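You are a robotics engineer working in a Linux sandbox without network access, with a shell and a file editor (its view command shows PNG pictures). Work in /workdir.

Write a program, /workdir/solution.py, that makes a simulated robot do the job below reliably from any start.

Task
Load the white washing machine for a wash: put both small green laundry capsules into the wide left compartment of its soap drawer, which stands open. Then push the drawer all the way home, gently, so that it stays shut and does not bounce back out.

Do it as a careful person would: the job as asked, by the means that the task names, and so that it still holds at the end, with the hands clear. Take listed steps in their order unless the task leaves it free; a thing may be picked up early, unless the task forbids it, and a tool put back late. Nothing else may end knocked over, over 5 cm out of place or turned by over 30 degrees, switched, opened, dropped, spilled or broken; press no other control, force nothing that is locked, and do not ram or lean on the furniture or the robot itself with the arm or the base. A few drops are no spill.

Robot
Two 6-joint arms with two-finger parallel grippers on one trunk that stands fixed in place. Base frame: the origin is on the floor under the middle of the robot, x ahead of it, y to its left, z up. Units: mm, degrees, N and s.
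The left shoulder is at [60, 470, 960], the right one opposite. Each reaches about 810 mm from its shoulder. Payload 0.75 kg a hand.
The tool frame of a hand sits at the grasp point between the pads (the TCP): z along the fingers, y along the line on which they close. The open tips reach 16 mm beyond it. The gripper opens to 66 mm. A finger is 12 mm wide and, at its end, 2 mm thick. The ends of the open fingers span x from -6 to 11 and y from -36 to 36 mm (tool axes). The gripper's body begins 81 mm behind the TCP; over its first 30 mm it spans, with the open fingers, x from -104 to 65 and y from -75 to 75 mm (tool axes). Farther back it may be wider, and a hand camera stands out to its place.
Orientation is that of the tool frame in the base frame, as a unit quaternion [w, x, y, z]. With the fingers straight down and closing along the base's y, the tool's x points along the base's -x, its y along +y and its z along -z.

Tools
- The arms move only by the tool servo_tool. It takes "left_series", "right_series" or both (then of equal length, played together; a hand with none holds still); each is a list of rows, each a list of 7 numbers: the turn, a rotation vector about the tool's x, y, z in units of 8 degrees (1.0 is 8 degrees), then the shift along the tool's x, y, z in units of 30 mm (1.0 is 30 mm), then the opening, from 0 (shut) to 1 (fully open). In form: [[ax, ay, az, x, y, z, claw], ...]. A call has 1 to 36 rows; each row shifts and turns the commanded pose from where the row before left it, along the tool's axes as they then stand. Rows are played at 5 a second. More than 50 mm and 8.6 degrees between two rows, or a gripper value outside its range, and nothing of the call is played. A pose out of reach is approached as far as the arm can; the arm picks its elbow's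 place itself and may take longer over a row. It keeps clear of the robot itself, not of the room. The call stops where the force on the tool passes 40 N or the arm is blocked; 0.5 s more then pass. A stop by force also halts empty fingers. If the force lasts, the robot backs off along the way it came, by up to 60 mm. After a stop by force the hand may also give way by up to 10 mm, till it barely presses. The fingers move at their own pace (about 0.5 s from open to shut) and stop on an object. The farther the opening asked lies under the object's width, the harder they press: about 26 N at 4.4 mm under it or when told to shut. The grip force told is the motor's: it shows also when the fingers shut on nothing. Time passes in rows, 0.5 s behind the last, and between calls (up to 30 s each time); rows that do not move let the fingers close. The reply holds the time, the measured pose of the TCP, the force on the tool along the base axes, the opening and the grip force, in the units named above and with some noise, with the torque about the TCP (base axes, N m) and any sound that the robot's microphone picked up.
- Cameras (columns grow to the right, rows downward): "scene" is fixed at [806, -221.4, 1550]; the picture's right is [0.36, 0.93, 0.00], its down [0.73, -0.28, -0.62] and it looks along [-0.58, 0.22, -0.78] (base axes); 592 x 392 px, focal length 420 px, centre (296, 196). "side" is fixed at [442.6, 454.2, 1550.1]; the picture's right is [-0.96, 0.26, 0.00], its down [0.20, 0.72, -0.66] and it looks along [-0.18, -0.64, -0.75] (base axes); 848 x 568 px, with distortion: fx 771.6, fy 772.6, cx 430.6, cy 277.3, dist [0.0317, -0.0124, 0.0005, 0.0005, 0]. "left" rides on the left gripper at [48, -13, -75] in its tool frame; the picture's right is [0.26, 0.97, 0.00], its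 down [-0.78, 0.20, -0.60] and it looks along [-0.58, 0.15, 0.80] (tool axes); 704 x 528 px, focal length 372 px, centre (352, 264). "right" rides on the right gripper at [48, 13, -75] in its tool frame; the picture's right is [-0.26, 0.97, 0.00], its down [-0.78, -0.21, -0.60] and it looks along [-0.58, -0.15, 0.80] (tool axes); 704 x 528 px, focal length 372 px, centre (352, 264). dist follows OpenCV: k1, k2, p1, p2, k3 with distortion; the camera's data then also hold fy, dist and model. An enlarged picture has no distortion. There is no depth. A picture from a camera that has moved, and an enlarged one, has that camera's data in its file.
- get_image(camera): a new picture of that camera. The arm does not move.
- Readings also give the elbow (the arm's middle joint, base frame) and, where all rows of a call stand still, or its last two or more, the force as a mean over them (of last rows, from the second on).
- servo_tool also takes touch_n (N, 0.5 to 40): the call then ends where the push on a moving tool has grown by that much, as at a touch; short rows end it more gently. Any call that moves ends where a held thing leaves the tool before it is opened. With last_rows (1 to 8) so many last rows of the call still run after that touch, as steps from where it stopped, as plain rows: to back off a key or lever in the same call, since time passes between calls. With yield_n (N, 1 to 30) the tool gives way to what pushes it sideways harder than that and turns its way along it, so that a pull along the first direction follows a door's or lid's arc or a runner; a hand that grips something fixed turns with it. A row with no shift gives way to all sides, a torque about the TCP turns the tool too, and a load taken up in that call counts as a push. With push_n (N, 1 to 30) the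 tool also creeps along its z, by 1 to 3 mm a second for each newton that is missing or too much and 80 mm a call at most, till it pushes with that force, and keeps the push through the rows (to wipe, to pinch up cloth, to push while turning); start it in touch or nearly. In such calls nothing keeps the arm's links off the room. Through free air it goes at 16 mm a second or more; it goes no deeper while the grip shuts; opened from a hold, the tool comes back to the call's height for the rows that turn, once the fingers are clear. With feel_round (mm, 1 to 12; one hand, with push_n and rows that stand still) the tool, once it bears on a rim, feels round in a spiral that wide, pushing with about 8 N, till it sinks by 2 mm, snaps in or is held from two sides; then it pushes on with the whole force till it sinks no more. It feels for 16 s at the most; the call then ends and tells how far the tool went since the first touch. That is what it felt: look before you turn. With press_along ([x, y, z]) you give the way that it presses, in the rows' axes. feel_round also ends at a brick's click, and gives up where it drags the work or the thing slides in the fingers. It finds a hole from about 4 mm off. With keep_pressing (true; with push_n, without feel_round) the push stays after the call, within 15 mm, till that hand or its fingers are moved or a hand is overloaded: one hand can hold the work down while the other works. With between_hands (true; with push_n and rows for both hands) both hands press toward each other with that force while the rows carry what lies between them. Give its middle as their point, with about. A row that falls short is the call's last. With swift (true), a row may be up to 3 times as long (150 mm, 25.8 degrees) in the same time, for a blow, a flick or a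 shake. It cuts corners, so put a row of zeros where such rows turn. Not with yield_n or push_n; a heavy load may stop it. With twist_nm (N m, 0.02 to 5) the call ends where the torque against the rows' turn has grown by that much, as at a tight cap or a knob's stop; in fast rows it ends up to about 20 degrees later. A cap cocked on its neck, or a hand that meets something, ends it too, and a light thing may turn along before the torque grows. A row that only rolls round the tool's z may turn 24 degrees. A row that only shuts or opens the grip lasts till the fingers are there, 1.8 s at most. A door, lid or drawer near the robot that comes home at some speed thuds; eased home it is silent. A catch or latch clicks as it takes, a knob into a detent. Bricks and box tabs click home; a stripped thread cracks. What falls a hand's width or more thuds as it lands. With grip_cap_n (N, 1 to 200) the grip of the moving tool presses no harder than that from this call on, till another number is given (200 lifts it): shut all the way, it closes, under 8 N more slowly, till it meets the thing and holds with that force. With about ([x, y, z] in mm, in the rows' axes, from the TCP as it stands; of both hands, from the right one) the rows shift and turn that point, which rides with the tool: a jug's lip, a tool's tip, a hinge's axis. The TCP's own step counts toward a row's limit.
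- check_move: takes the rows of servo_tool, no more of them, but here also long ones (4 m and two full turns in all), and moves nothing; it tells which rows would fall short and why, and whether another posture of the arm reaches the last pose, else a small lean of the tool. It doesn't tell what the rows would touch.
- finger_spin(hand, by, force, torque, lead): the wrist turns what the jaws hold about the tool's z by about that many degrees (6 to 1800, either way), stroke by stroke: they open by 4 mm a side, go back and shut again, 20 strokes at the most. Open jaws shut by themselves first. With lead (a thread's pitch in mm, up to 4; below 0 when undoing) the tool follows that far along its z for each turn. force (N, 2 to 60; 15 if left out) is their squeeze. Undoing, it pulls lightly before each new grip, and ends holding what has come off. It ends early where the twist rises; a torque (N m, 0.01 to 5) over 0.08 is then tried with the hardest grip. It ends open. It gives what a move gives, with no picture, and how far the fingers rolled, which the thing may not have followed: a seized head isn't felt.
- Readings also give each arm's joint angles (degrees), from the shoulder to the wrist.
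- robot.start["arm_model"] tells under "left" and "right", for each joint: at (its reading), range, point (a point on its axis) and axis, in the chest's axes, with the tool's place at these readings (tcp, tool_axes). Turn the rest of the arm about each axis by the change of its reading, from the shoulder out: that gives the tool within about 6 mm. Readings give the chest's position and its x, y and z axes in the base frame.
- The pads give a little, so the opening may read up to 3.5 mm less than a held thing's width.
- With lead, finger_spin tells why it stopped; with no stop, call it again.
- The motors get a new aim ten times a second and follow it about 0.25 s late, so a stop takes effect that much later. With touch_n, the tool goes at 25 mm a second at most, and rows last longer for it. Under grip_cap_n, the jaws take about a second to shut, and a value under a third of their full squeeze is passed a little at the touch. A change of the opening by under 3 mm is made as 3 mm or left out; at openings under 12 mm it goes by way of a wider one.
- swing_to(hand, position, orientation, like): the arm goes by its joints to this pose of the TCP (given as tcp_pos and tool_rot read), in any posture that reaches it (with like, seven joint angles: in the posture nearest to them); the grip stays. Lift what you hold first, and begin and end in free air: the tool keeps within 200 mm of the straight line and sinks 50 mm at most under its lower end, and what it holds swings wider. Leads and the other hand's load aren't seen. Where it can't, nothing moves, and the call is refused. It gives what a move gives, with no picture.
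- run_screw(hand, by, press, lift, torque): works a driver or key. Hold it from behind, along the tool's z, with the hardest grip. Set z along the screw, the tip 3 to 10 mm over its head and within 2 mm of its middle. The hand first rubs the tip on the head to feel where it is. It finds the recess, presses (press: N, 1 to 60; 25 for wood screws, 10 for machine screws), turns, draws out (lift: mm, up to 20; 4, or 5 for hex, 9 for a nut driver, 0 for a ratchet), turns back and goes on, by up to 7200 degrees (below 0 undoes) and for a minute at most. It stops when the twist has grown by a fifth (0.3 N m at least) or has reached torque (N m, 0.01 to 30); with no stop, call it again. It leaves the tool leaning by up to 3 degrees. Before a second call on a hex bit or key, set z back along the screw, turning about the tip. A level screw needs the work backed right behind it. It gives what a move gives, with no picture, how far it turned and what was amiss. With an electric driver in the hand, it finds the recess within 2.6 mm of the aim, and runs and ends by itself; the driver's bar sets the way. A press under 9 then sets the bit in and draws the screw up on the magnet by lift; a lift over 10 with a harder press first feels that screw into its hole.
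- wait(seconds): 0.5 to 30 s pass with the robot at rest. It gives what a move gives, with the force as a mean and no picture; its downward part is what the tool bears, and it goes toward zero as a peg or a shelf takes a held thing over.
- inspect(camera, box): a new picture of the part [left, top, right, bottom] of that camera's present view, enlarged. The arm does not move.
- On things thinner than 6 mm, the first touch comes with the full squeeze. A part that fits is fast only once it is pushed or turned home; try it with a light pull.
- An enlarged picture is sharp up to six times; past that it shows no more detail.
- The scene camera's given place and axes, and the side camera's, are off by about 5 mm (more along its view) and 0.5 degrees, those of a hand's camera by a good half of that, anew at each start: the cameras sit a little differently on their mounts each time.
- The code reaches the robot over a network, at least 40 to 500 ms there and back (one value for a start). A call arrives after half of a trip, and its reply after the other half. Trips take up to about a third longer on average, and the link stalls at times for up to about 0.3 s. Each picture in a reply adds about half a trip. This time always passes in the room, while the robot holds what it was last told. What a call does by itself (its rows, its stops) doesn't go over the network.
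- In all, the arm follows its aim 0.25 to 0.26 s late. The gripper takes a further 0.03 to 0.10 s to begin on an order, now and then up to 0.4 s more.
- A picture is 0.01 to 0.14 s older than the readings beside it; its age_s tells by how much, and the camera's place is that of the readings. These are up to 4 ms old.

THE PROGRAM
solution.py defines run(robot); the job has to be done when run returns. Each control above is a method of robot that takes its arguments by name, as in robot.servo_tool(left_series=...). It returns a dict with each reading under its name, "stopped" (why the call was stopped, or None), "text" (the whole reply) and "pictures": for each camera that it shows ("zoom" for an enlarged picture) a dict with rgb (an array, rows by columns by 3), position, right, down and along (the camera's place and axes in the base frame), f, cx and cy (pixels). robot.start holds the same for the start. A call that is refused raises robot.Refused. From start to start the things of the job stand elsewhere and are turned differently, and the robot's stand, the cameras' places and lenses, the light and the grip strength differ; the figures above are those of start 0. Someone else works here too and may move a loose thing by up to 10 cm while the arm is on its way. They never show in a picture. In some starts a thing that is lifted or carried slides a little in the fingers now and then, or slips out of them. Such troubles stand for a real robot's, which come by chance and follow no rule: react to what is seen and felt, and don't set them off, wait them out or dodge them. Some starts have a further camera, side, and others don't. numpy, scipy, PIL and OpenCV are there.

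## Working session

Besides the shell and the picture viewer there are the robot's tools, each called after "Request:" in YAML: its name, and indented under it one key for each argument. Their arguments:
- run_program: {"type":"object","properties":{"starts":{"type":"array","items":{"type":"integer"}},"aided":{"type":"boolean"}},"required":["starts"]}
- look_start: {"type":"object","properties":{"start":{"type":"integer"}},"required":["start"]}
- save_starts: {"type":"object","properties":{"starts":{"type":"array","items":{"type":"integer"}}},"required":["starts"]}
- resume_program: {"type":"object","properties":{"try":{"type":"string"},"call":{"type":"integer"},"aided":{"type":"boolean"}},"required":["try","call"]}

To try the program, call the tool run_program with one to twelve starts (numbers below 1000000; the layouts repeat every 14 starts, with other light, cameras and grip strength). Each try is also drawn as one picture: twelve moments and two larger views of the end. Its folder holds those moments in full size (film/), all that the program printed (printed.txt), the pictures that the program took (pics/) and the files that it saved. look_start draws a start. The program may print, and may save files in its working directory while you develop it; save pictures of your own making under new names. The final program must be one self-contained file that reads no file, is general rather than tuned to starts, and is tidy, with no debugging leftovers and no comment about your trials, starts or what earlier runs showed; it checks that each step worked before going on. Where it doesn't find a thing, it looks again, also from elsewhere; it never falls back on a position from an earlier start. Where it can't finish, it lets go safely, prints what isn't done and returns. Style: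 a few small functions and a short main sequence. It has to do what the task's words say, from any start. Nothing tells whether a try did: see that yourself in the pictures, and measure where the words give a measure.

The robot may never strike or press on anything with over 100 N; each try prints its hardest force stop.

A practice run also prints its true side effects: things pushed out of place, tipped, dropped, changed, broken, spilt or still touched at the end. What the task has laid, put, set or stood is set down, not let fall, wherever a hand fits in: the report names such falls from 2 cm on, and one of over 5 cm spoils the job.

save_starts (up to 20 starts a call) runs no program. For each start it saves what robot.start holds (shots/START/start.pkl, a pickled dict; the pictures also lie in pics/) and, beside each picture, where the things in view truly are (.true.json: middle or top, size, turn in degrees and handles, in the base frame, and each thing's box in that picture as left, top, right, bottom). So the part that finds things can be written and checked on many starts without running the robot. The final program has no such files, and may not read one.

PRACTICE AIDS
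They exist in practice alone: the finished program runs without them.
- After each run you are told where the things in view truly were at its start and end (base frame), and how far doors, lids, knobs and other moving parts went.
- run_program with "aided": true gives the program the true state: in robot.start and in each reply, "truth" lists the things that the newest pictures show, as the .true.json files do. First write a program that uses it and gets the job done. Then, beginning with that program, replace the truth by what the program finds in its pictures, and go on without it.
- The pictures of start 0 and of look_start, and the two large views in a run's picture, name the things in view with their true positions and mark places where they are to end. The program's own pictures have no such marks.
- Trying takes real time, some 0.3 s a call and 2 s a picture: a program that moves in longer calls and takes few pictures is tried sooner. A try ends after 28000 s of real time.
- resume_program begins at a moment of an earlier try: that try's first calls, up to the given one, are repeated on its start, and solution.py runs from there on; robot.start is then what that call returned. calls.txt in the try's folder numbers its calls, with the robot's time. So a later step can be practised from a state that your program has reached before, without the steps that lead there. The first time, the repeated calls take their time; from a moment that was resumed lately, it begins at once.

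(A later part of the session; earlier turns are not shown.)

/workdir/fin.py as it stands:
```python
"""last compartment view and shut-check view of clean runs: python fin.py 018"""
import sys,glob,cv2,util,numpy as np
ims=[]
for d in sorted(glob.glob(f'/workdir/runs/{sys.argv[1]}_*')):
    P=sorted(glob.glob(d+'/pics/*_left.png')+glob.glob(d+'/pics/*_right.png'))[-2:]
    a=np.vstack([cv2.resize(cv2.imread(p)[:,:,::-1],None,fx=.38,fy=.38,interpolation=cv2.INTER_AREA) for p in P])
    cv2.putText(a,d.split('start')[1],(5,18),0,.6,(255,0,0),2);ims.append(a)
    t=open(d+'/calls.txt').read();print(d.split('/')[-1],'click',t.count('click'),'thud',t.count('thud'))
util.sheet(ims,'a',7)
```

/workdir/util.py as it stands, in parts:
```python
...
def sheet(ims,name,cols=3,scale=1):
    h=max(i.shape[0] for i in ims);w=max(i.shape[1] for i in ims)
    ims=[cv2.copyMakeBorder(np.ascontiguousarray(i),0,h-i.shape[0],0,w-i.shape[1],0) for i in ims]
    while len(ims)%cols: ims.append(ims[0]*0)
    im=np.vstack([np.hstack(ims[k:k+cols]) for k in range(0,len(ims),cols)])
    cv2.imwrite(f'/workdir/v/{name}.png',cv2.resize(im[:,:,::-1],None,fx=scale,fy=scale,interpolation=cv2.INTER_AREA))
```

View /workdir/v/a.png

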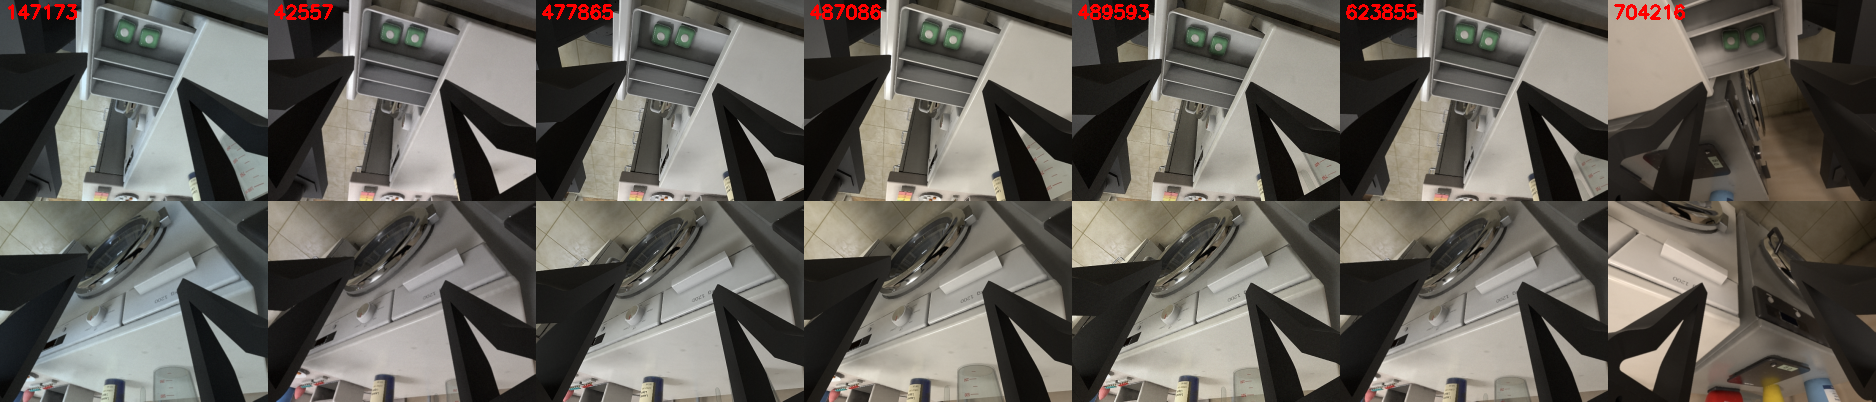

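View /workdir/runs/018_start623855/film.png

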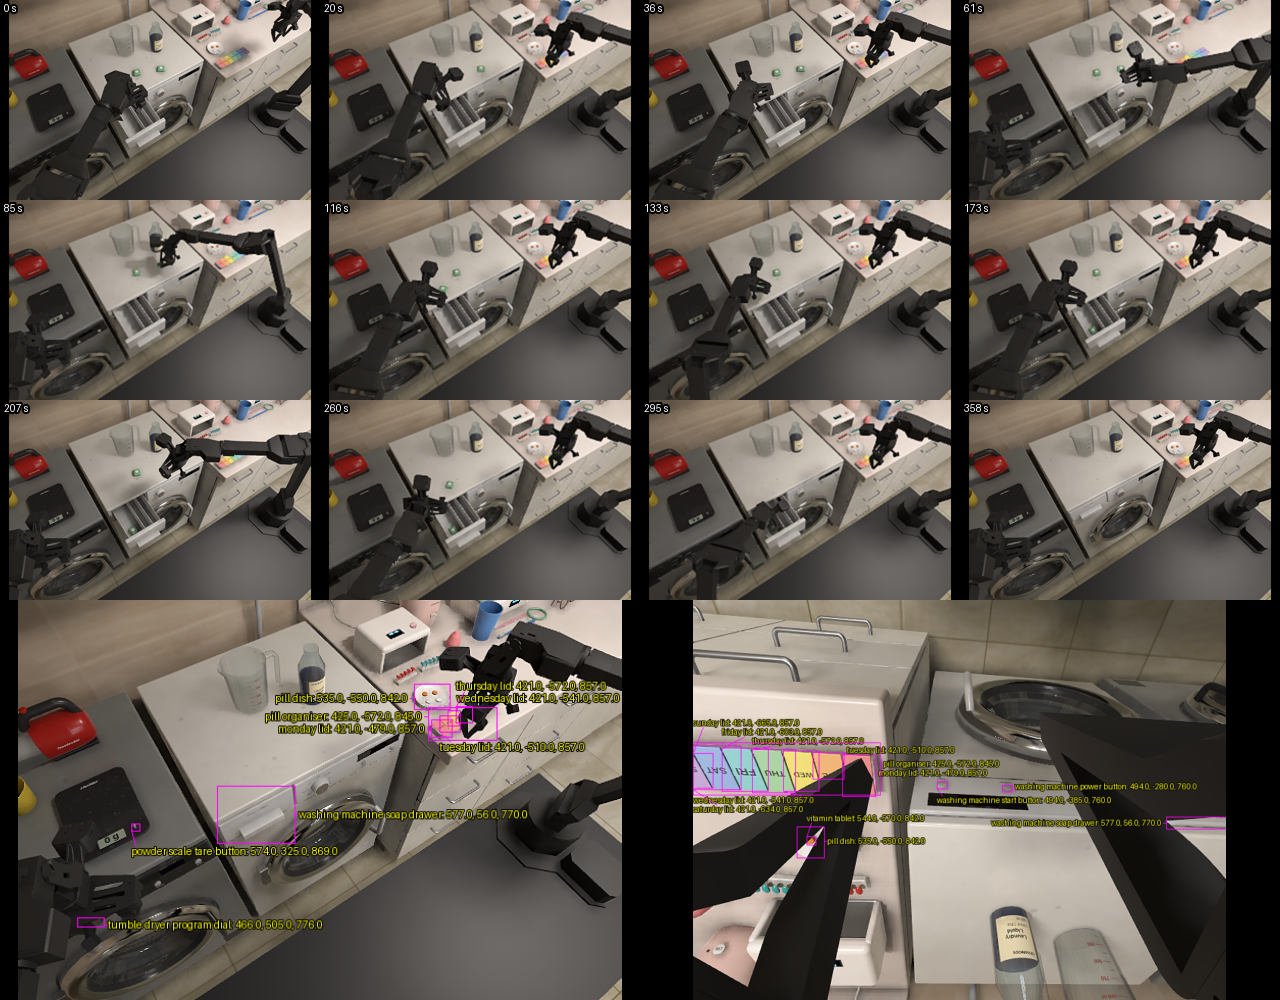

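Request:
run_program:
  starts: [885061,612770,25026,699223,137220,148806,712946]

```text
start 885061: the program ran to its end; ended at 167 s after 90 calls; force stops 0; side effects: none; picture: runs/019_start885061/film.png
truly, at the start (base frame, mm): laundry capsule middle [704.0, 248.0, 859.0], turned 133.0 degrees; washing machine soap drawer inside top [370.0, 249.0, 741.0], turned -90.0 degrees; laundry capsule middle [664.0, 68.0, 859.0], turned -110.0 degrees; washing machine soap drawer middle [347.0, 205.0, 770.0], slid to 180.0 (shut 0.0, open 200.0); powder scale tare button middle [524.0, 475.0, 869.0], slid to -0.0 (shut 0.0, open 2.0); washing machine program dial middle [436.0, 25.0, 776.0], turned to 0.0 degrees (shut 0.0, open 315.0); tumble dryer start button middle [424.0, 395.0, 760.0], slid to -0.0 (shut 0.0, open 2.0); washing machine power button middle [444.0, -130.0, 760.0], slid to -0.0 (shut 0.0, open 2.0); tumble dryer power button middle [424.0, 500.0, 760.0], slid to -0.0 (shut 0.0, open 2.0); powder scale middle [610.0, 530.0, 859.0], turned -90.0 degrees; monday lid middle [371.0, -329.0, 857.0], turned to -0.0 degrees (shut 0.0, open 100.0); tumble dryer program dial middle [416.0, 655.0, 776.0], turned to 0.0 degrees (shut 0.0, open 315.0); tuesday lid middle [371.0, -360.0, 857.0], turned to -0.0 degrees (shut 0.0, open 100.0); open detergent bottle middle [670.0, -100.0, 935.0], turned -90.0 degrees; wednesday lid middle [371.0, -391.0, 857.0], turned to -0.0 degrees (shut 0.0, open 100.0)
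truly, at the end (base frame, mm): laundry capsule middle [518.0, 255.0, 750.0], turned 88.0 degrees; laundry capsule middle [570.0, 250.0, 750.0], turned 176.0 degrees; washing machine soap drawer middle [527.0, 205.0, 770.0], slid to -0.0 (shut 0.0, open 200.0); wednesday lid middle [371.0, -391.0, 857.0], turned to -0.0 degrees (shut 0.0, open 100.0); tuesday lid middle [371.0, -360.0, 857.0], turned to -0.0 degrees (shut 0.0, open 100.0); thursday lid middle [371.0, -422.0, 857.0], turned to -0.0 degrees (shut 0.0, open 100.0); monday lid middle [371.0, -329.0, 857.0], turned to -0.0 degrees (shut 0.0, open 100.0); friday lid middle [371.0, -453.0, 857.0], turned to -0.0 degrees (shut 0.0, open 100.0); pill organiser middle [375.0, -422.0, 845.0], turned -90.0 degrees; saturday lid middle [371.0, -484.0, 857.0], turned to -0.0 degrees (shut 0.0, open 100.0); sunday lid middle [371.0, -515.0, 857.0], turned to -0.0 degrees (shut 0.0, open 100.0); calcium tablet middle [465.0, -409.0, 842.0], turned -90.0 degrees; calcium tablet middle [476.0, -380.0, 842.0], turned -90.0 degrees; pill dish middle [485.0, -400.0, 842.0], turned -90.0 degrees; vitamin tablet middle [493.0, -420.0, 842.0], turned -90.0 degrees; vitamin tablet middle [505.0, -392.0, 842.0], turned -90.0 degrees
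truly, parts that move: washing machine soap drawer slides from 0 (shut) to 200 (open) mm: 180 at the start, -0 to 180 on the way, -0 at the end; powder scale tare button slides from 0 (shut) to 2 (open) mm: -0 at the start, -0 to -0 on the way, -0 at the end; washing machine program dial turns from 0 (shut) to 315 (open) degrees: 0 at the start, 0 to 0 on the way, 0 at the end; tumble dryer start button slides from 0 (shut) to 2 (open) mm: -0 at the start, -0 to -0 on the way, -0 at the end; washing machine power button slides from 0 (shut) to 2 (open) mm: -0 at the start, -0 to -0 on the way, -0 at the end; tumble dryer power button slides from 0 (shut) to 2 (open) mm: -0 at the start, -0 to -0 on the way, -0 at the end; monday lid turns from 0 (shut) to 100 (open) degrees: -0 at the start, -0 to -0 on the way, -0 at the end; tumble dryer program dial turns from 0 (shut) to 315 (open) degrees: 0 at the start, 0 to 0 on the way, 0 at the end
Done: both capsules are in the wide compartment and the drawer is shut.

start 612770: the program ran to its end; ended at 258 s after 119 calls; force stops 0; side effects: none; picture: runs/019_start612770/film.png
truly, at the start (base frame, mm): laundry capsule middle [632.0, 83.0, 859.0], turned 101.0 degrees; washing machine soap drawer inside top [370.0, 99.0, 741.0], turned -90.0 degrees; laundry capsule middle [594.0, -138.0, 859.0], turned -28.0 degrees; washing machine soap drawer middle [347.0, 55.0, 770.0], slid to 180.0 (shut 0.0, open 200.0); washing machine program dial middle [436.0, -125.0, 776.0], turned to 0.0 degrees (shut 0.0, open 315.0); powder scale tare button middle [524.0, 325.0, 869.0], slid to -0.0 (shut 0.0, open 2.0); open detergent bottle middle [670.0, -250.0, 935.0], turned -90.0 degrees;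 tumble dryer start button middle [424.0, 245.0, 760.0], slid to -0.0 (shut 0.0, open 2.0); washing machine start button middle [444.0, -385.0, 760.0], slid to -0.0 (shut 0.0, open 2.0); tumble dryer power button middle [424.0, 350.0, 760.0], slid to -0.0 (shut 0.0, open 2.0); monday lid middle [371.0, -479.0, 857.0], turned to -0.0 degrees (shut 0.0, open 100.0); tuesday lid middle [371.0, -510.0, 857.0], turned to -0.0 degrees (shut 0.0, open 100.0); measuring jug middle [750.0, 3.0, 922.0], turned -90.0 degrees; powder scale middle [610.0, 380.0, 859.0], turned -90.0 degrees
truly, at the end (base frame, mm): laundry capsule middle [518.0, 114.0, 750.0], turned -4.0 degrees; laundry capsule middle [574.0, 103.0, 750.0], turned 1.0 degrees; washing machine soap drawer middle [527.0, 55.0, 770.0], slid to -0.0 (shut 0.0, open 200.0); monday lid middle [371.0, -479.0, 857.0], turned to -0.0 degrees (shut 0.0, open 100.0); tuesday lid middle [371.0, -510.0, 857.0], turned to -0.0 degrees (shut 0.0, open 100.0); wednesday lid middle [371.0, -541.0, 857.0], turned to -0.0 degrees (shut 0.0, open 100.0); thursday lid middle [371.0, -572.0, 857.0], turned to -0.0 degrees (shut 0.0, open 100.0); pill organiser middle [375.0, -572.0, 845.0], turned -90.0 degrees; powder scale tare button middle [524.0, 325.0, 869.0], slid to -0.0 (shut 0.0, open 2.0); friday lid middle [371.0, -603.0, 857.0], turned to -0.0 degrees (shut 0.0, open 100.0); calcium tablet middle [465.0, -559.0, 842.0], turned -90.0 degrees; saturday lid middle [371.0, -634.0, 857.0], turned to -0.0 degrees (shut 0.0, open 100.0); washing machine start button middle [444.0, -385.0, 760.0], slid to -0.0 (shut 0.0, open 2.0); pill dish middle [485.0, -550.0, 842.0], turned -90.0 degrees; washing machine power button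 middle [444.0, -280.0, 760.0], slid to -0.0 (shut 0.0, open 2.0); sunday lid middle [371.0, -665.0, 857.0], turned to -0.0 degrees (shut 0.0, open 100.0)
truly, parts that move: washing machine soap drawer slides from 0 (shut) to 200 (open) mm: 180 at the start, -0 to 180 on the way, -0 at the end; washing machine program dial turns from 0 (shut) to 315 (open) degrees: 0 at the start, 0 to 0 on the way, 0 at the end; powder scale tare button slides from 0 (shut) to 2 (open) mm: -0 at the start, -0 to -0 on the way, -0 at the end; tumble dryer start button slides from 0 (shut) to 2 (open) mm: -0 at the start, -0 to -0 on the way, -0 at the end; washing machine start button slides from 0 (shut) to 2 (open) mm: -0 at the start, -0 to -0 on the way, -0 at the end; tumble dryer power button slides from 0 (shut) to 2 (open) mm: -0 at the start, -0 to -0 on the way, -0 at the end; monday lid turns from 0 (shut) to 100 (open) degrees: -0 at the start, -0 to -0 on the way, -0 at the end; tuesday lid turns from 0 (shut) to 100 (open) degrees: -0 at the start, -0 to -0 on the way, -0 at the end
Done: both capsules are in the wide compartment and the drawer is shut.

start 25026: the program ran to its end; ended at 172 s after 82 calls; force stops 0; side effects: none; picture: runs/019_start25026/film.png
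truly, at the start (base frame, mm): laundry capsule middle [582.0, 126.0, 859.0], turned 81.0 degrees; washing machine soap drawer inside top [370.0, 99.0, 741.0], turned -90.0 degrees; laundry capsule middle [493.0, -13.0, 859.0], turned 150.0 degrees; washing machine soap drawer middle [347.0, 55.0, 770.0], slid to 180.0 (shut 0.0, open 200.0); washing machine program dial middle [436.0, -125.0, 776.0], turned to 0.0 degrees (shut 0.0, open 315.0); powder scale tare button middle [524.0, 325.0, 869.0], slid to -0.0 (shut 0.0, open 2.0); tumble dryer start button middle [424.0, 245.0, 760.0], slid to -0.0 (shut 0.0, open 2.0); tumble dryer power button middle [424.0, 350.0, 760.0], slid to -0.0 (shut 0.0, open 2.0); powder scale middle [610.0, 380.0, 859.0], turned -90.0 degrees
truly, at the end (base frame, mm): laundry capsule middle [517.0, 102.0, 750.0], turned 2.0 degrees; laundry capsule middle [572.0, 96.0, 750.0], turned 86.0 degrees; washing machine soap drawer middle [527.0, 55.0, 770.0], slid to -0.0 (shut 0.0, open 200.0); monday lid middle [371.0, -479.0, 857.0], turned to -0.0 degrees (shut 0.0, open 100.0); tuesday lid middle [371.0, -510.0, 857.0], turned to -0.0 degrees (shut 0.0, open 100.0); wednesday lid middle [371.0, -541.0, 857.0], turned to -0.0 degrees (shut 0.0, open 100.0); thursday lid middle [371.0, -572.0, 857.0], turned to -0.0 degrees (shut 0.0, open 100.0); pill organiser middle [375.0, -572.0, 845.0], turned -90.0 degrees; powder scale tare button middle [524.0, 325.0, 869.0], slid to -0.0 (shut 0.0, open 2.0); friday lid middle [371.0, -603.0, 857.0], turned to -0.0 degrees (shut 0.0, open 100.0); tumble dryer program dial middle [416.0, 505.0, 776.0], turned to 0.0 degrees (shut 0.0, open 315.0); calcium tablet middle [465.0, -559.0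, 842.0], turned -90.0 degrees; washing machine start button middle [444.0, -385.0, 760.0], slid to -0.0 (shut 0.0, open 2.0); saturday lid middle [371.0, -634.0, 857.0], turned to -0.0 degrees (shut 0.0, open 100.0); pill dish middle [485.0, -550.0, 842.0], turned -90.0 degrees; washing machine power button middle [444.0, -280.0, 760.0], slid to -0.0 (shut 0.0, open 2.0)
truly, parts that move: washing machine soap drawer slides from 0 (shut) to 200 (open) mm: 180 at the start, -0 to 180 on the way, -0 at the end; washing machine program dial turns from 0 (shut) to 315 (open) degrees: 0 at the start, 0 to 0 on the way, 0 at the end; powder scale tare button slides from 0 (shut) to 2 (open) mm: -0 at the start, -0 to -0 on the way, -0 at the end; tumble dryer start button slides from 0 (shut) to 2 (open) mm: -0 at the start, -0 to -0 on the way, -0 at the end; tumble dryer power button slides from 0 (shut) to 2 (open) mm: -0 at the start, -0 to -0 on the way, -0 at the end; tumble dryer program dial turns from 0 (shut) to 315 (open) degrees: 0 at the start, 0 to 0 on the way, 0 at the end; monday lid turns from 0 (shut) to 100 (open) degrees: -0 at the start, -0 to -0 on the way, -0 at the end; tuesday lid turns from 0 (shut) to 100 (open) degrees: -0 at the start, -0 to -0 on the way, -0 at the end
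Done: both capsules are in the wide compartment and the drawer is shut.

start 699223: the program ran to its end; ended at 168 s after 88 calls; force stops 0; side effects: none; picture: runs/019_start699223/film.png
truly, at the start (base frame, mm): laundry capsule middle [679.0, 133.0, 859.0], turned -3.0 degrees; washing machine soap drawer inside top [370.0, 149.0, 741.0], turned -90.0 degrees; laundry capsule middle [509.0, -15.0, 859.0], turned -107.0 degrees; washing machine soap drawer middle [347.0, 106.0, 770.0], slid to 180.0 (shut 0.0, open 200.0); washing machine program dial middle [436.0, -75.0, 776.0], turned to 0.0 degrees (shut 0.0, open 315.0); washing machine power button middle [444.0, -230.0, 760.0], slid to -0.0 (shut 0.0, open 2.0); powder scale tare button middle [524.0, 375.0, 869.0], slid to -0.0 (shut 0.0, open 2.0); tumble dryer start button middle [424.0, 295.0, 760.0], slid to -0.0 (shut 0.0, open 2.0); open detergent bottle middle [670.0, -200.0, 935.0], turned -90.0 degrees; washing machine start button middle [444.0, -335.0, 760.0], slid to -0.0 (shut 0.0, open 2.0); monday lid middle [371.0, -429.0, 857.0], turned to -0.0 degrees (shut 0.0, open 100.0); tumble dryer power button middle [424.0, 400.0, 760.0], slid to -0.0 (shut 0.0, open 2.0); tuesday lid middle [371.0, -460.0, 857.0], turned to -0.0 degrees (shut 0.0, open 100.0); powder scale middle [610.0, 430.0, 859.0], turned -90.0 degrees; measuring jug middle [750.0, -50.0, 922.0], turned -90.0 degrees; wednesday lid middle [371.0, -491.0, 857.0], turned to -0.0 degrees (shut 0.0, open 100.0)
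truly, at the end (base frame, mm): laundry capsule middle [571.0, 158.0, 750.0], turned -92.0 degrees; washing machine soap drawer inside top [550.0, 149.0, 741.0], turned -90.0 degrees; laundry capsule middle [517.0, 152.0, 750.0], turned -174.0 degrees; washing machine soap drawer middle [527.0, 106.0, 770.0], slid to -0.0 (shut 0.0, open 200.0); monday lid middle [371.0, -429.0, 857.0], turned to -0.0 degrees (shut 0.0, open 100.0); tuesday lid middle [371.0, -460.0, 857.0], turned to -0.0 degrees (shut 0.0, open 100.0); wednesday lid middle [371.0, -491.0, 857.0], turned to -0.0 degrees (shut 0.0, open 100.0); thursday lid middle [371.0, -522.0, 857.0], turned to -0.0 degrees (shut 0.0, open 100.0); pill organiser middle [375.0, -522.0, 845.0], turned -90.0 degrees; friday lid middle [371.0, -553.0, 857.0], turned to -0.0 degrees (shut 0.0, open 100.0); saturday lid middle [371.0, -584.0, 857.0], turned to -0.0 degrees (shut 0.0, open 100.0); powder scale tare button middle [524.0, 375.0, 869.0], slid to -0.0 (shut 0.0, open 2.0); calcium tablet middle [476.0, -480.0, 842.0], turned -90.0 degrees; calcium tablet middle [465.0, -509.0, 842.0], turned -90.0 degrees; pill dish middle [485.0, -500.0, 842.0], turned -90.0 degrees; sunday lid middle [371.0, -615.0, 857.0], turned to -0.0 degrees (shut 0.0, open 100.0)
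truly, parts that move: washing machine soap drawer slides from 0 (shut) to 200 (open) mm: 180 at the start, -0 to 180 on the way, -0 at the end; washing machine program dial turns from 0 (shut) to 315 (open) degrees: 0 at the start, 0 to 0 on the way, 0 at the end; washing machine power button slides from 0 (shut) to 2 (open) mm: -0 at the start, -0 to -0 on the way, -0 at the end; powder scale tare button slides from 0 (shut) to 2 (open) mm: -0 at the start, -0 to -0 on the way, -0 at the end; tumble dryer start button slides from 0 (shut) to 2 (open) mm: -0 at the start, -0 to -0 on the way, -0 at the end; washing machine start button slides from 0 (shut) to 2 (open) mm: -0 at the start, -0 to -0 on the way, -0 at the end; monday lid turns from 0 (shut) to 100 (open) degrees: -0 at the start, -0 to -0 on the way, -0 at the end; tumble dryer power button slides from 0 (shut) to 2 (open) mm: -0 at the start, -0 to -0 on the way, -0 at the end
Done: both capsules are in the wide compartment and the drawer is shut.

start 137220: the program ran to its end; ended at 250 s after 120 calls; force stops 0; side effects: none; picture: runs/019_start137220/film.png
truly, at the start (base frame, mm): laundry capsule middle [615.0, 102.0, 859.0], turned 132.0 degrees; washing machine soap drawer inside top [370.0, 99.0, 741.0], turned -90.0 degrees; laundry capsule middle [559.0, -95.0, 859.0], turned 1.0 degrees; washing machine soap drawer middle [347.0, 56.0, 770.0], slid to 180.0 (shut 0.0, open 200.0); washing machine program dial middle [436.0, -125.0, 776.0], turned to 0.0 degrees (shut 0.0, open 315.0); tumble dryer start button middle [424.0, 245.0, 760.0], slid to -0.0 (shut 0.0, open 2.0); powder scale tare button middle [524.0, 325.0, 869.0], slid to -0.0 (shut 0.0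, open 2.0); washing machine power button middle [444.0, -280.0, 760.0], slid to -0.0 (shut 0.0, open 2.0); tumble dryer power button middle [424.0, 350.0, 760.0], slid to -0.0 (shut 0.0, open 2.0); measuring jug middle [674.0, -60.0, 922.0], turned -90.0 degrees; open detergent bottle middle [670.0, -250.0, 935.0], turned -90.0 degrees; monday lid middle [371.0, -479.0, 857.0], turned to -0.0 degrees (shut 0.0, open 100.0); powder scale middle [610.0, 380.0, 859.0], turned -90.0 degrees; tuesday lid middle [371.0, -510.0, 857.0], turned to -0.0 degrees (shut 0.0, open 100.0); wednesday lid middle [371.0, -541.0, 857.0], turned to -0.0 degrees (shut 0.0, open 100.0); tumble dryer program dial middle [416.0, 505.0, 776.0], turned to 0.0 degrees (shut 0.0, open 315.0)
truly, at the end (base frame, mm): laundry capsule middle [517.0, 101.0, 750.0], turned 88.0 degrees; laundry capsule middle [569.0, 98.0, 750.0], turned -6.0 degrees; washing machine soap drawer middle [527.0, 56.0, 770.0], slid to -0.0 (shut 0.0, open 200.0); monday lid middle [371.0, -479.0, 857.0], turned to -0.0 degrees (shut 0.0, open 100.0); tuesday lid middle [371.0, -510.0, 857.0], turned to -0.0 degrees (shut 0.0, open 100.0); wednesday lid middle [371.0, -541.0, 857.0], turned to -0.0 degrees (shut 0.0, open 100.0); thursday lid middle [371.0, -572.0, 857.0], turned to -0.0 degrees (shut 0.0, open 100.0); powder scale tare button middle [524.0, 325.0, 869.0], slid to -0.0 (shut 0.0, open 2.0); pill organiser middle [375.0, -572.0, 845.0], turned -90.0 degrees; friday lid middle [371.0, -603.0, 857.0], turned to -0.0 degrees (shut 0.0, open 100.0); calcium tablet middle [476.0, -530.0, 842.0], turned -90.0 degrees; tumble dryer program dial middle [416.0, 505.0, 776.0], turned to 0.0 degrees (shut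 0.0, open 315.0); calcium tablet middle [465.0, -559.0, 842.0], turned -90.0 degrees; saturday lid middle [371.0, -634.0, 857.0], turned to -0.0 degrees (shut 0.0, open 100.0); washing machine start button middle [444.0, -385.0, 760.0], slid to -0.0 (shut 0.0, open 2.0); pill dish middle [485.0, -550.0, 842.0], turned -90.0 degrees
truly, parts that move: washing machine soap drawer slides from 0 (shut) to 200 (open) mm: 180 at the start, -0 to 180.6 on the way, -0 at the end; washing machine program dial turns from 0 (shut) to 315 (open) degrees: 0 at the start, 0 to 0 on the way, 0 at the end; tumble dryer start button slides from 0 (shut) to 2 (open) mm: -0 at the start, -0 to -0 on the way, -0 at the end; powder scale tare button slides from 0 (shut) to 2 (open) mm: -0 at the start, -0 to -0 on the way, -0 at the end; washing machine power button slides from 0 (shut) to 2 (open) mm: -0 at the start, -0 to -0 on the way, -0 at the end; tumble dryer power button slides from 0 (shut) to 2 (open) mm: -0 at the start, -0 to -0 on the way, -0 at the end; monday lid turns from 0 (shut) to 100 (open) degrees: -0 at the start, -0 to -0 on the way, -0 at the end; tuesday lid turns from 0 (shut) to 100 (open) degrees: -0 at the start, -0 to -0 on the way, -0 at the end
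Done: both capsules are in the wide compartment and the drawer is shut.

start 148806: the program ran to its end; ended at 257 s after 117 calls; force stops 0; side effects: none; picture: runs/019_start148806/film.png
truly, at the start (base frame, mm): laundry capsule middle [561.0, -9.0, 859.0], turned 90.0 degrees; washing machine soap drawer inside top [370.0, 49.0, 741.0], turned -90.0 degrees; laundry capsule middle [544.0, -203.0, 859.0], turned 101.0 degrees; washing machine soap drawer middle [347.0, 6.0, 770.0], slid to 180.0 (shut 0.0, open 200.0); washing machine program dial middle [436.0, -175.0, 776.0], turned to 0.0 degrees (shut 0.0, open 315.0); tumble dryer start button middle [424.0, 195.0, 760.0], slid to -0.0 (shut 0.0, open 2.0); powder scale tare button middle [524.0, 275.0, 869.0], slid to -0.0 (shut 0.0, open 2.0); tumble dryer power button middle [424.0, 300.0, 760.0], slid to -0.0 (shut 0.0, open 2.0); washing machine power button middle [444.0, -330.0, 760.0], slid to -0.0 (shut 0.0, open 2.0); powder scale middle [610.0, 330.0, 859.0], turned -90.0 degrees; open detergent bottle middle [670.0, -300.0, 935.0], turned -90.0 degrees; washing machine start button middle [444.0, -435.0, 760.0], slid to -0.0 (shut 0.0, open 2.0); monday lid middle [371.0, -529.0, 857.0], turned to -0.0 degrees (shut 0.0, open 100.0); tumble dryer program dial middle [416.0, 455.0, 776.0], turned to 0.0 degrees (shut 0.0, open 315.0); tuesday lid middle [371.0, -560.0, 857.0], turned to -0.0 degrees (shut 0.0, open 100.0)
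truly, at the end (base frame, mm): laundry capsule middle [572.0, 51.0, 750.0], turned 93.0 degrees; washing machine soap drawer middle [527.0, 6.0, 770.0], slid to -0.0 (shut 0.0, open 200.0); monday lid middle [371.0, -529.0, 857.0], turned to -0.0 degrees (shut 0.0, open 100.0); tuesday lid middle [371.0, -560.0, 857.0], turned to -0.0 degrees (shut 0.0, open 100.0); wednesday lid middle [371.0, -591.0, 857.0], turned to -0.0 degrees (shut 0.0, open 100.0); powder scale tare button middle [524.0, 275.0, 869.0], slid to -0.0 (shut 0.0, open 2.0); thursday lid middle [371.0, -622.0, 857.0], turned to -0.0 degrees (shut 0.0, open 100.0); pill organiser middle [375.0, -622.0, 845.0], turned -90.0 degrees; washing machine start button middle [444.0, -435.0, 760.0], slid to -0.0 (shut 0.0, open 2.0); washing machine power button middle [444.0, -330.0, 760.0], slid to -0.0 (shut 0.0, open 2.0); calcium tablet middle [476.0, -580.0, 842.0], turned -90.0 degrees; friday lid middle [371.0, -653.0, 857.0], turned to -0.0 degrees (shut 0.0, open 100.0); calcium tablet middle [465.0, -609.0, 842.0], turned -90.0 degrees; pill dish middle [485.0, -600.0, 842.0], turned -90.0 degrees; vitamin tablet middle [505.0, -591.0, 842.0], turned -90.0 degrees; saturday lid middle [371.0, -684.0, 857.0], turned to -0.0 degrees (shut 0.0, open 100.0)
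truly, parts that move: washing machine soap drawer slides from 0 (shut) to 200 (open) mm: 180 at the start, 0 to 180 on the way, -0 at the end; washing machine program dial turns from 0 (shut) to 315 (open) degrees: 0 at the start, 0 to 0 on the way, 0 at the end; tumble dryer start button slides from 0 (shut) to 2 (open) mm: -0 at the start, -0 to -0 on the way, -0 at the end; powder scale tare button slides from 0 (shut) to 2 (open) mm: -0 at the start, -0 to -0 on the way, -0 at the end; tumble dryer power button slides from 0 (shut) to 2 (open) mm: -0 at the start, -0 to -0 on the way, -0 at the end; washing machine power button slides from 0 (shut) to 2 (open) mm: -0 at the start, -0 to -0 on the way, -0 at the end; washing machine start button slides from 0 (shut) to 2 (open) mm: -0 at the start, -0 to -0 on the way, -0 at the end; monday lid turns from 0 (shut) to 100 (open) degrees: -0 at the start, -0 to -0 on the way, -0 at the end
Done: both capsules are in the wide compartment and the drawer is shut.

start 712946: the program ran to its end; ended at 223 s after 118 calls; force stops 0; side effects: none; picture: runs/019_start712946/film.png
truly, at the start (base frame, mm): laundry capsule middle [648.0, 78.0, 859.0], turned 132.0 degrees; washing machine soap drawer inside top [370.0, 49.0, 741.0], turned -90.0 degrees; laundry capsule middle [517.0, -147.0, 859.0], turned 144.0 degrees; washing machine soap drawer middle [347.0, 5.0, 770.0], slid to 180.0 (shut 0.0, open 200.0); tumble dryer start button middle [424.0, 195.0, 760.0], slid to -0.0 (shut 0.0, open 2.0); powder scale tare button middle [524.0, 275.0, 869.0], slid to -0.0 (shut 0.0, open 2.0); tumble dryer power button middle [424.0, 300.0, 760.0], slid to -0.0 (shut 0.0, open 2.0);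 washing machine program dial middle [436.0, -175.0, 776.0], turned to 0.0 degrees (shut 0.0, open 315.0); powder scale middle [610.0, 330.0, 859.0], turned -90.0 degrees; tumble dryer program dial middle [416.0, 455.0, 776.0], turned to 0.0 degrees (shut 0.0, open 315.0); measuring jug middle [674.0, -110.0, 922.0], turned -90.0 degrees; washing machine power button middle [444.0, -330.0, 760.0], slid to -0.0 (shut 0.0, open 2.0)
truly, at the end (base frame, mm): laundry capsule middle [514.0, 51.0, 750.0], turned 89.0 degrees; washing machine soap drawer middle [527.0, 5.0, 770.0], slid to -0.0 (shut 0.0, open 200.0); monday lid middle [371.0, -529.0, 857.0], turned to -0.0 degrees (shut 0.0, open 100.0); tuesday lid middle [371.0, -560.0, 857.0], turned to -0.0 degrees (shut 0.0, open 100.0); wednesday lid middle [371.0, -591.0, 857.0], turned to -0.0 degrees (shut 0.0, open 100.0); tumble dryer program dial middle [416.0, 455.0, 776.0], turned to 0.0 degrees (shut 0.0, open 315.0); powder scale tare button middle [524.0, 275.0, 869.0], slid to -0.0 (shut 0.0, open 2.0); thursday lid middle [371.0, -622.0, 857.0], turned to -0.0 degrees (shut 0.0, open 100.0); pill organiser middle [375.0, -622.0, 845.0], turned -90.0 degrees; tumble dryer power button middle [424.0, 300.0, 760.0], slid to -0.0 (shut 0.0, open 2.0); washing machine start button middle [444.0, -435.0, 760.0], slid to -0.0 (shut 0.0, open 2.0); washing machine power button middle [444.0, -330.0, 760.0], slid to -0.0 (shut 0.0, open 2.0); calcium tablet middle [476.0, -580.0, 842.0], turned -90.0 degrees; friday lid middle [371.0, -653.0, 857.0], turned to -0.0 degrees (shut 0.0, open 100.0); calcium tablet middle [465.0, -609.0, 842.0], turned -90.0 degrees; pill dish middle [485.0, -600.0, 842.0], turned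 -90.0 degrees
truly, parts that move: washing machine soap drawer slides from 0 (shut) to 200 (open) mm: 180 at the start, -0 to 180 on the way, -0 at the end; tumble dryer start button slides from 0 (shut) to 2 (open) mm: -0 at the start, -0 to -0 on the way, -0 at the end; powder scale tare button slides from 0 (shut) to 2 (open) mm: -0 at the start, -0 to -0 on the way, -0 at the end; tumble dryer power button slides from 0 (shut) to 2 (open) mm: -0 at the start, -0 to -0 on the way, -0 at the end; washing machine program dial turns from 0 (shut) to 315 (open) degrees: 0 at the start, 0 to 0 on the way, 0 at the end; tumble dryer program dial turns from 0 (shut) to 315 (open) degrees: 0 at the start, 0 to 0 on the way, 0 at the end; washing machine power button slides from 0 (shut) to 2 (open) mm: -0 at the start, -0 to -0 on the way, -0 at the end; tumble dryer water tank slides from 0 (shut) to 200 (open) mm: 0 at the start, 0 to 0 on the way, 0 at the end
Done: both capsules are in the wide compartment and the drawer is shut.
```

```bash
cd /workdir; python fin.py 019 >/dev/null; md5sum solution.py runs/018_start42557/solution.py runs/019_start712946/solution.py; python - <<'E'
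import cv2,util
ims=[cv2.imread(f'/workdir/runs/019_start{s}/film.png')[400:1000,:,::-1] for s in (148806,712946)]
util.sheet(ims,'b',1,0.85)
E
```

```text
7bbb5c0fe99816cc376a7c201e49324b  solution.py
7bbb5c0fe99816cc376a7c201e49324b  runs/018_start42557/solution.py
7bbb5c0fe99816cc376a7c201e49324b  runs/019_start712946/solution.py
```

View /workdir/v/a.png

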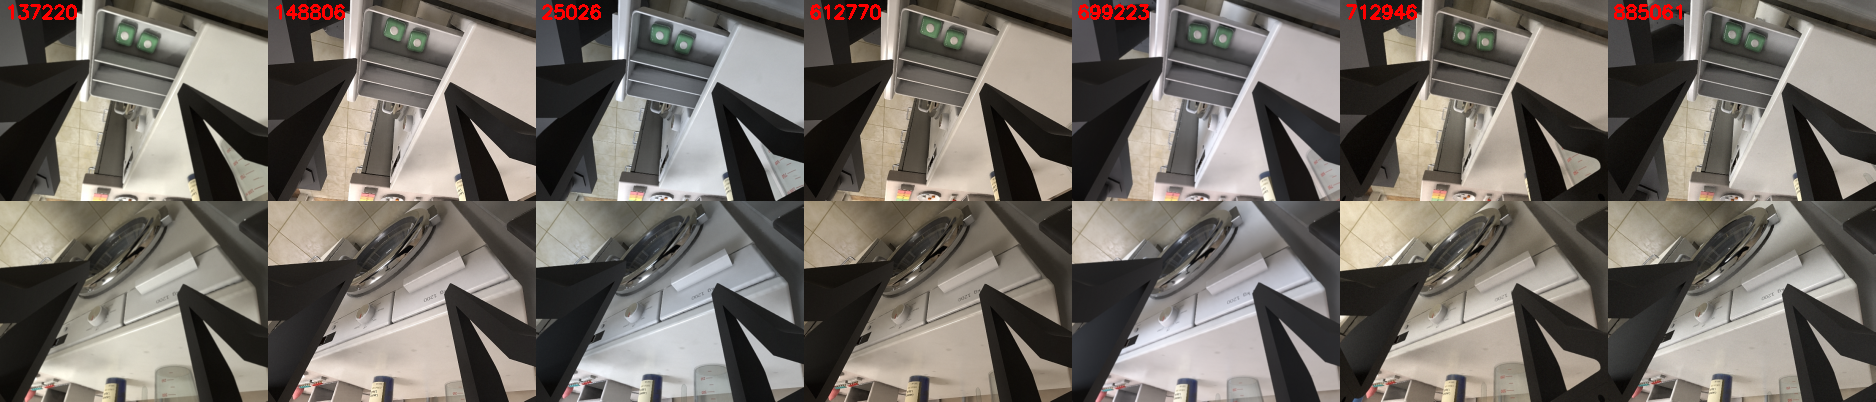

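View /workdir/v/b.png

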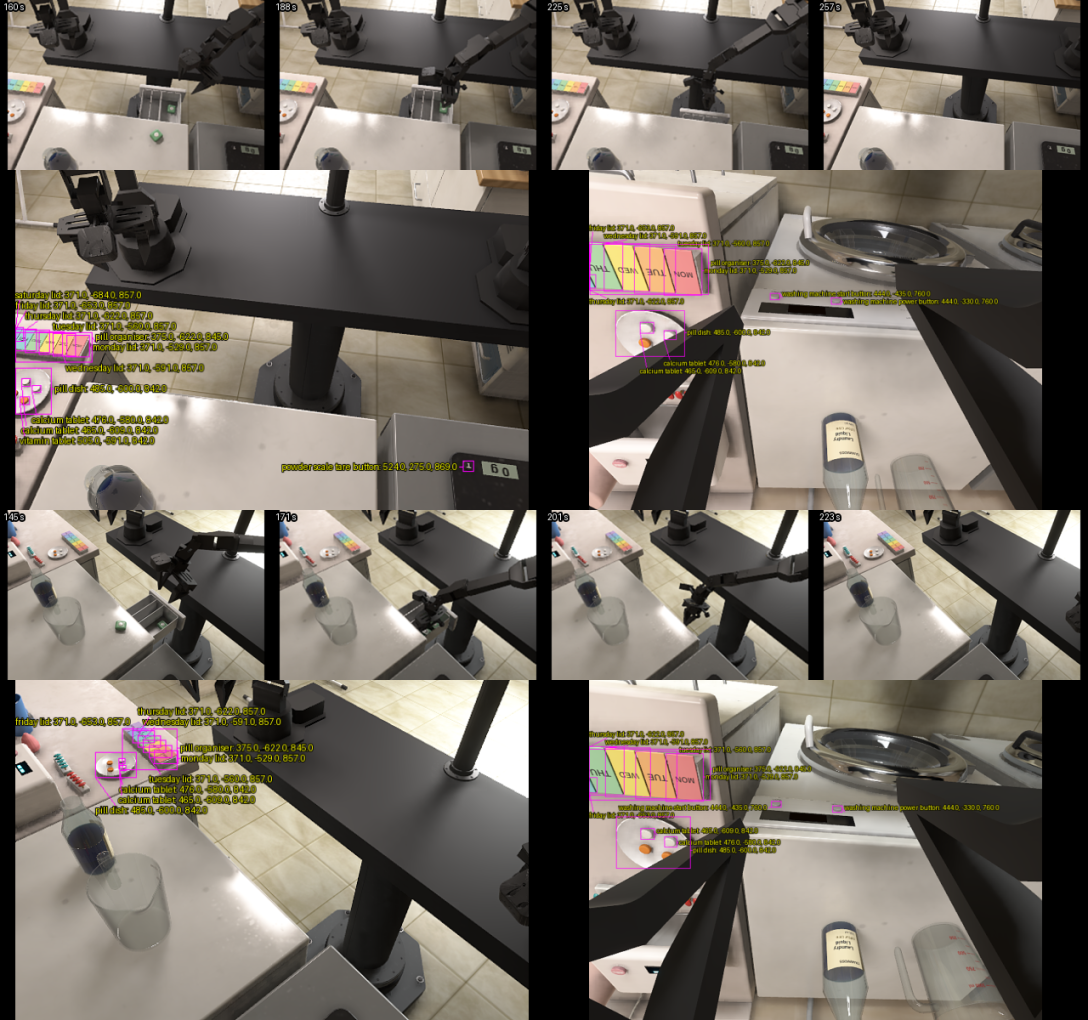

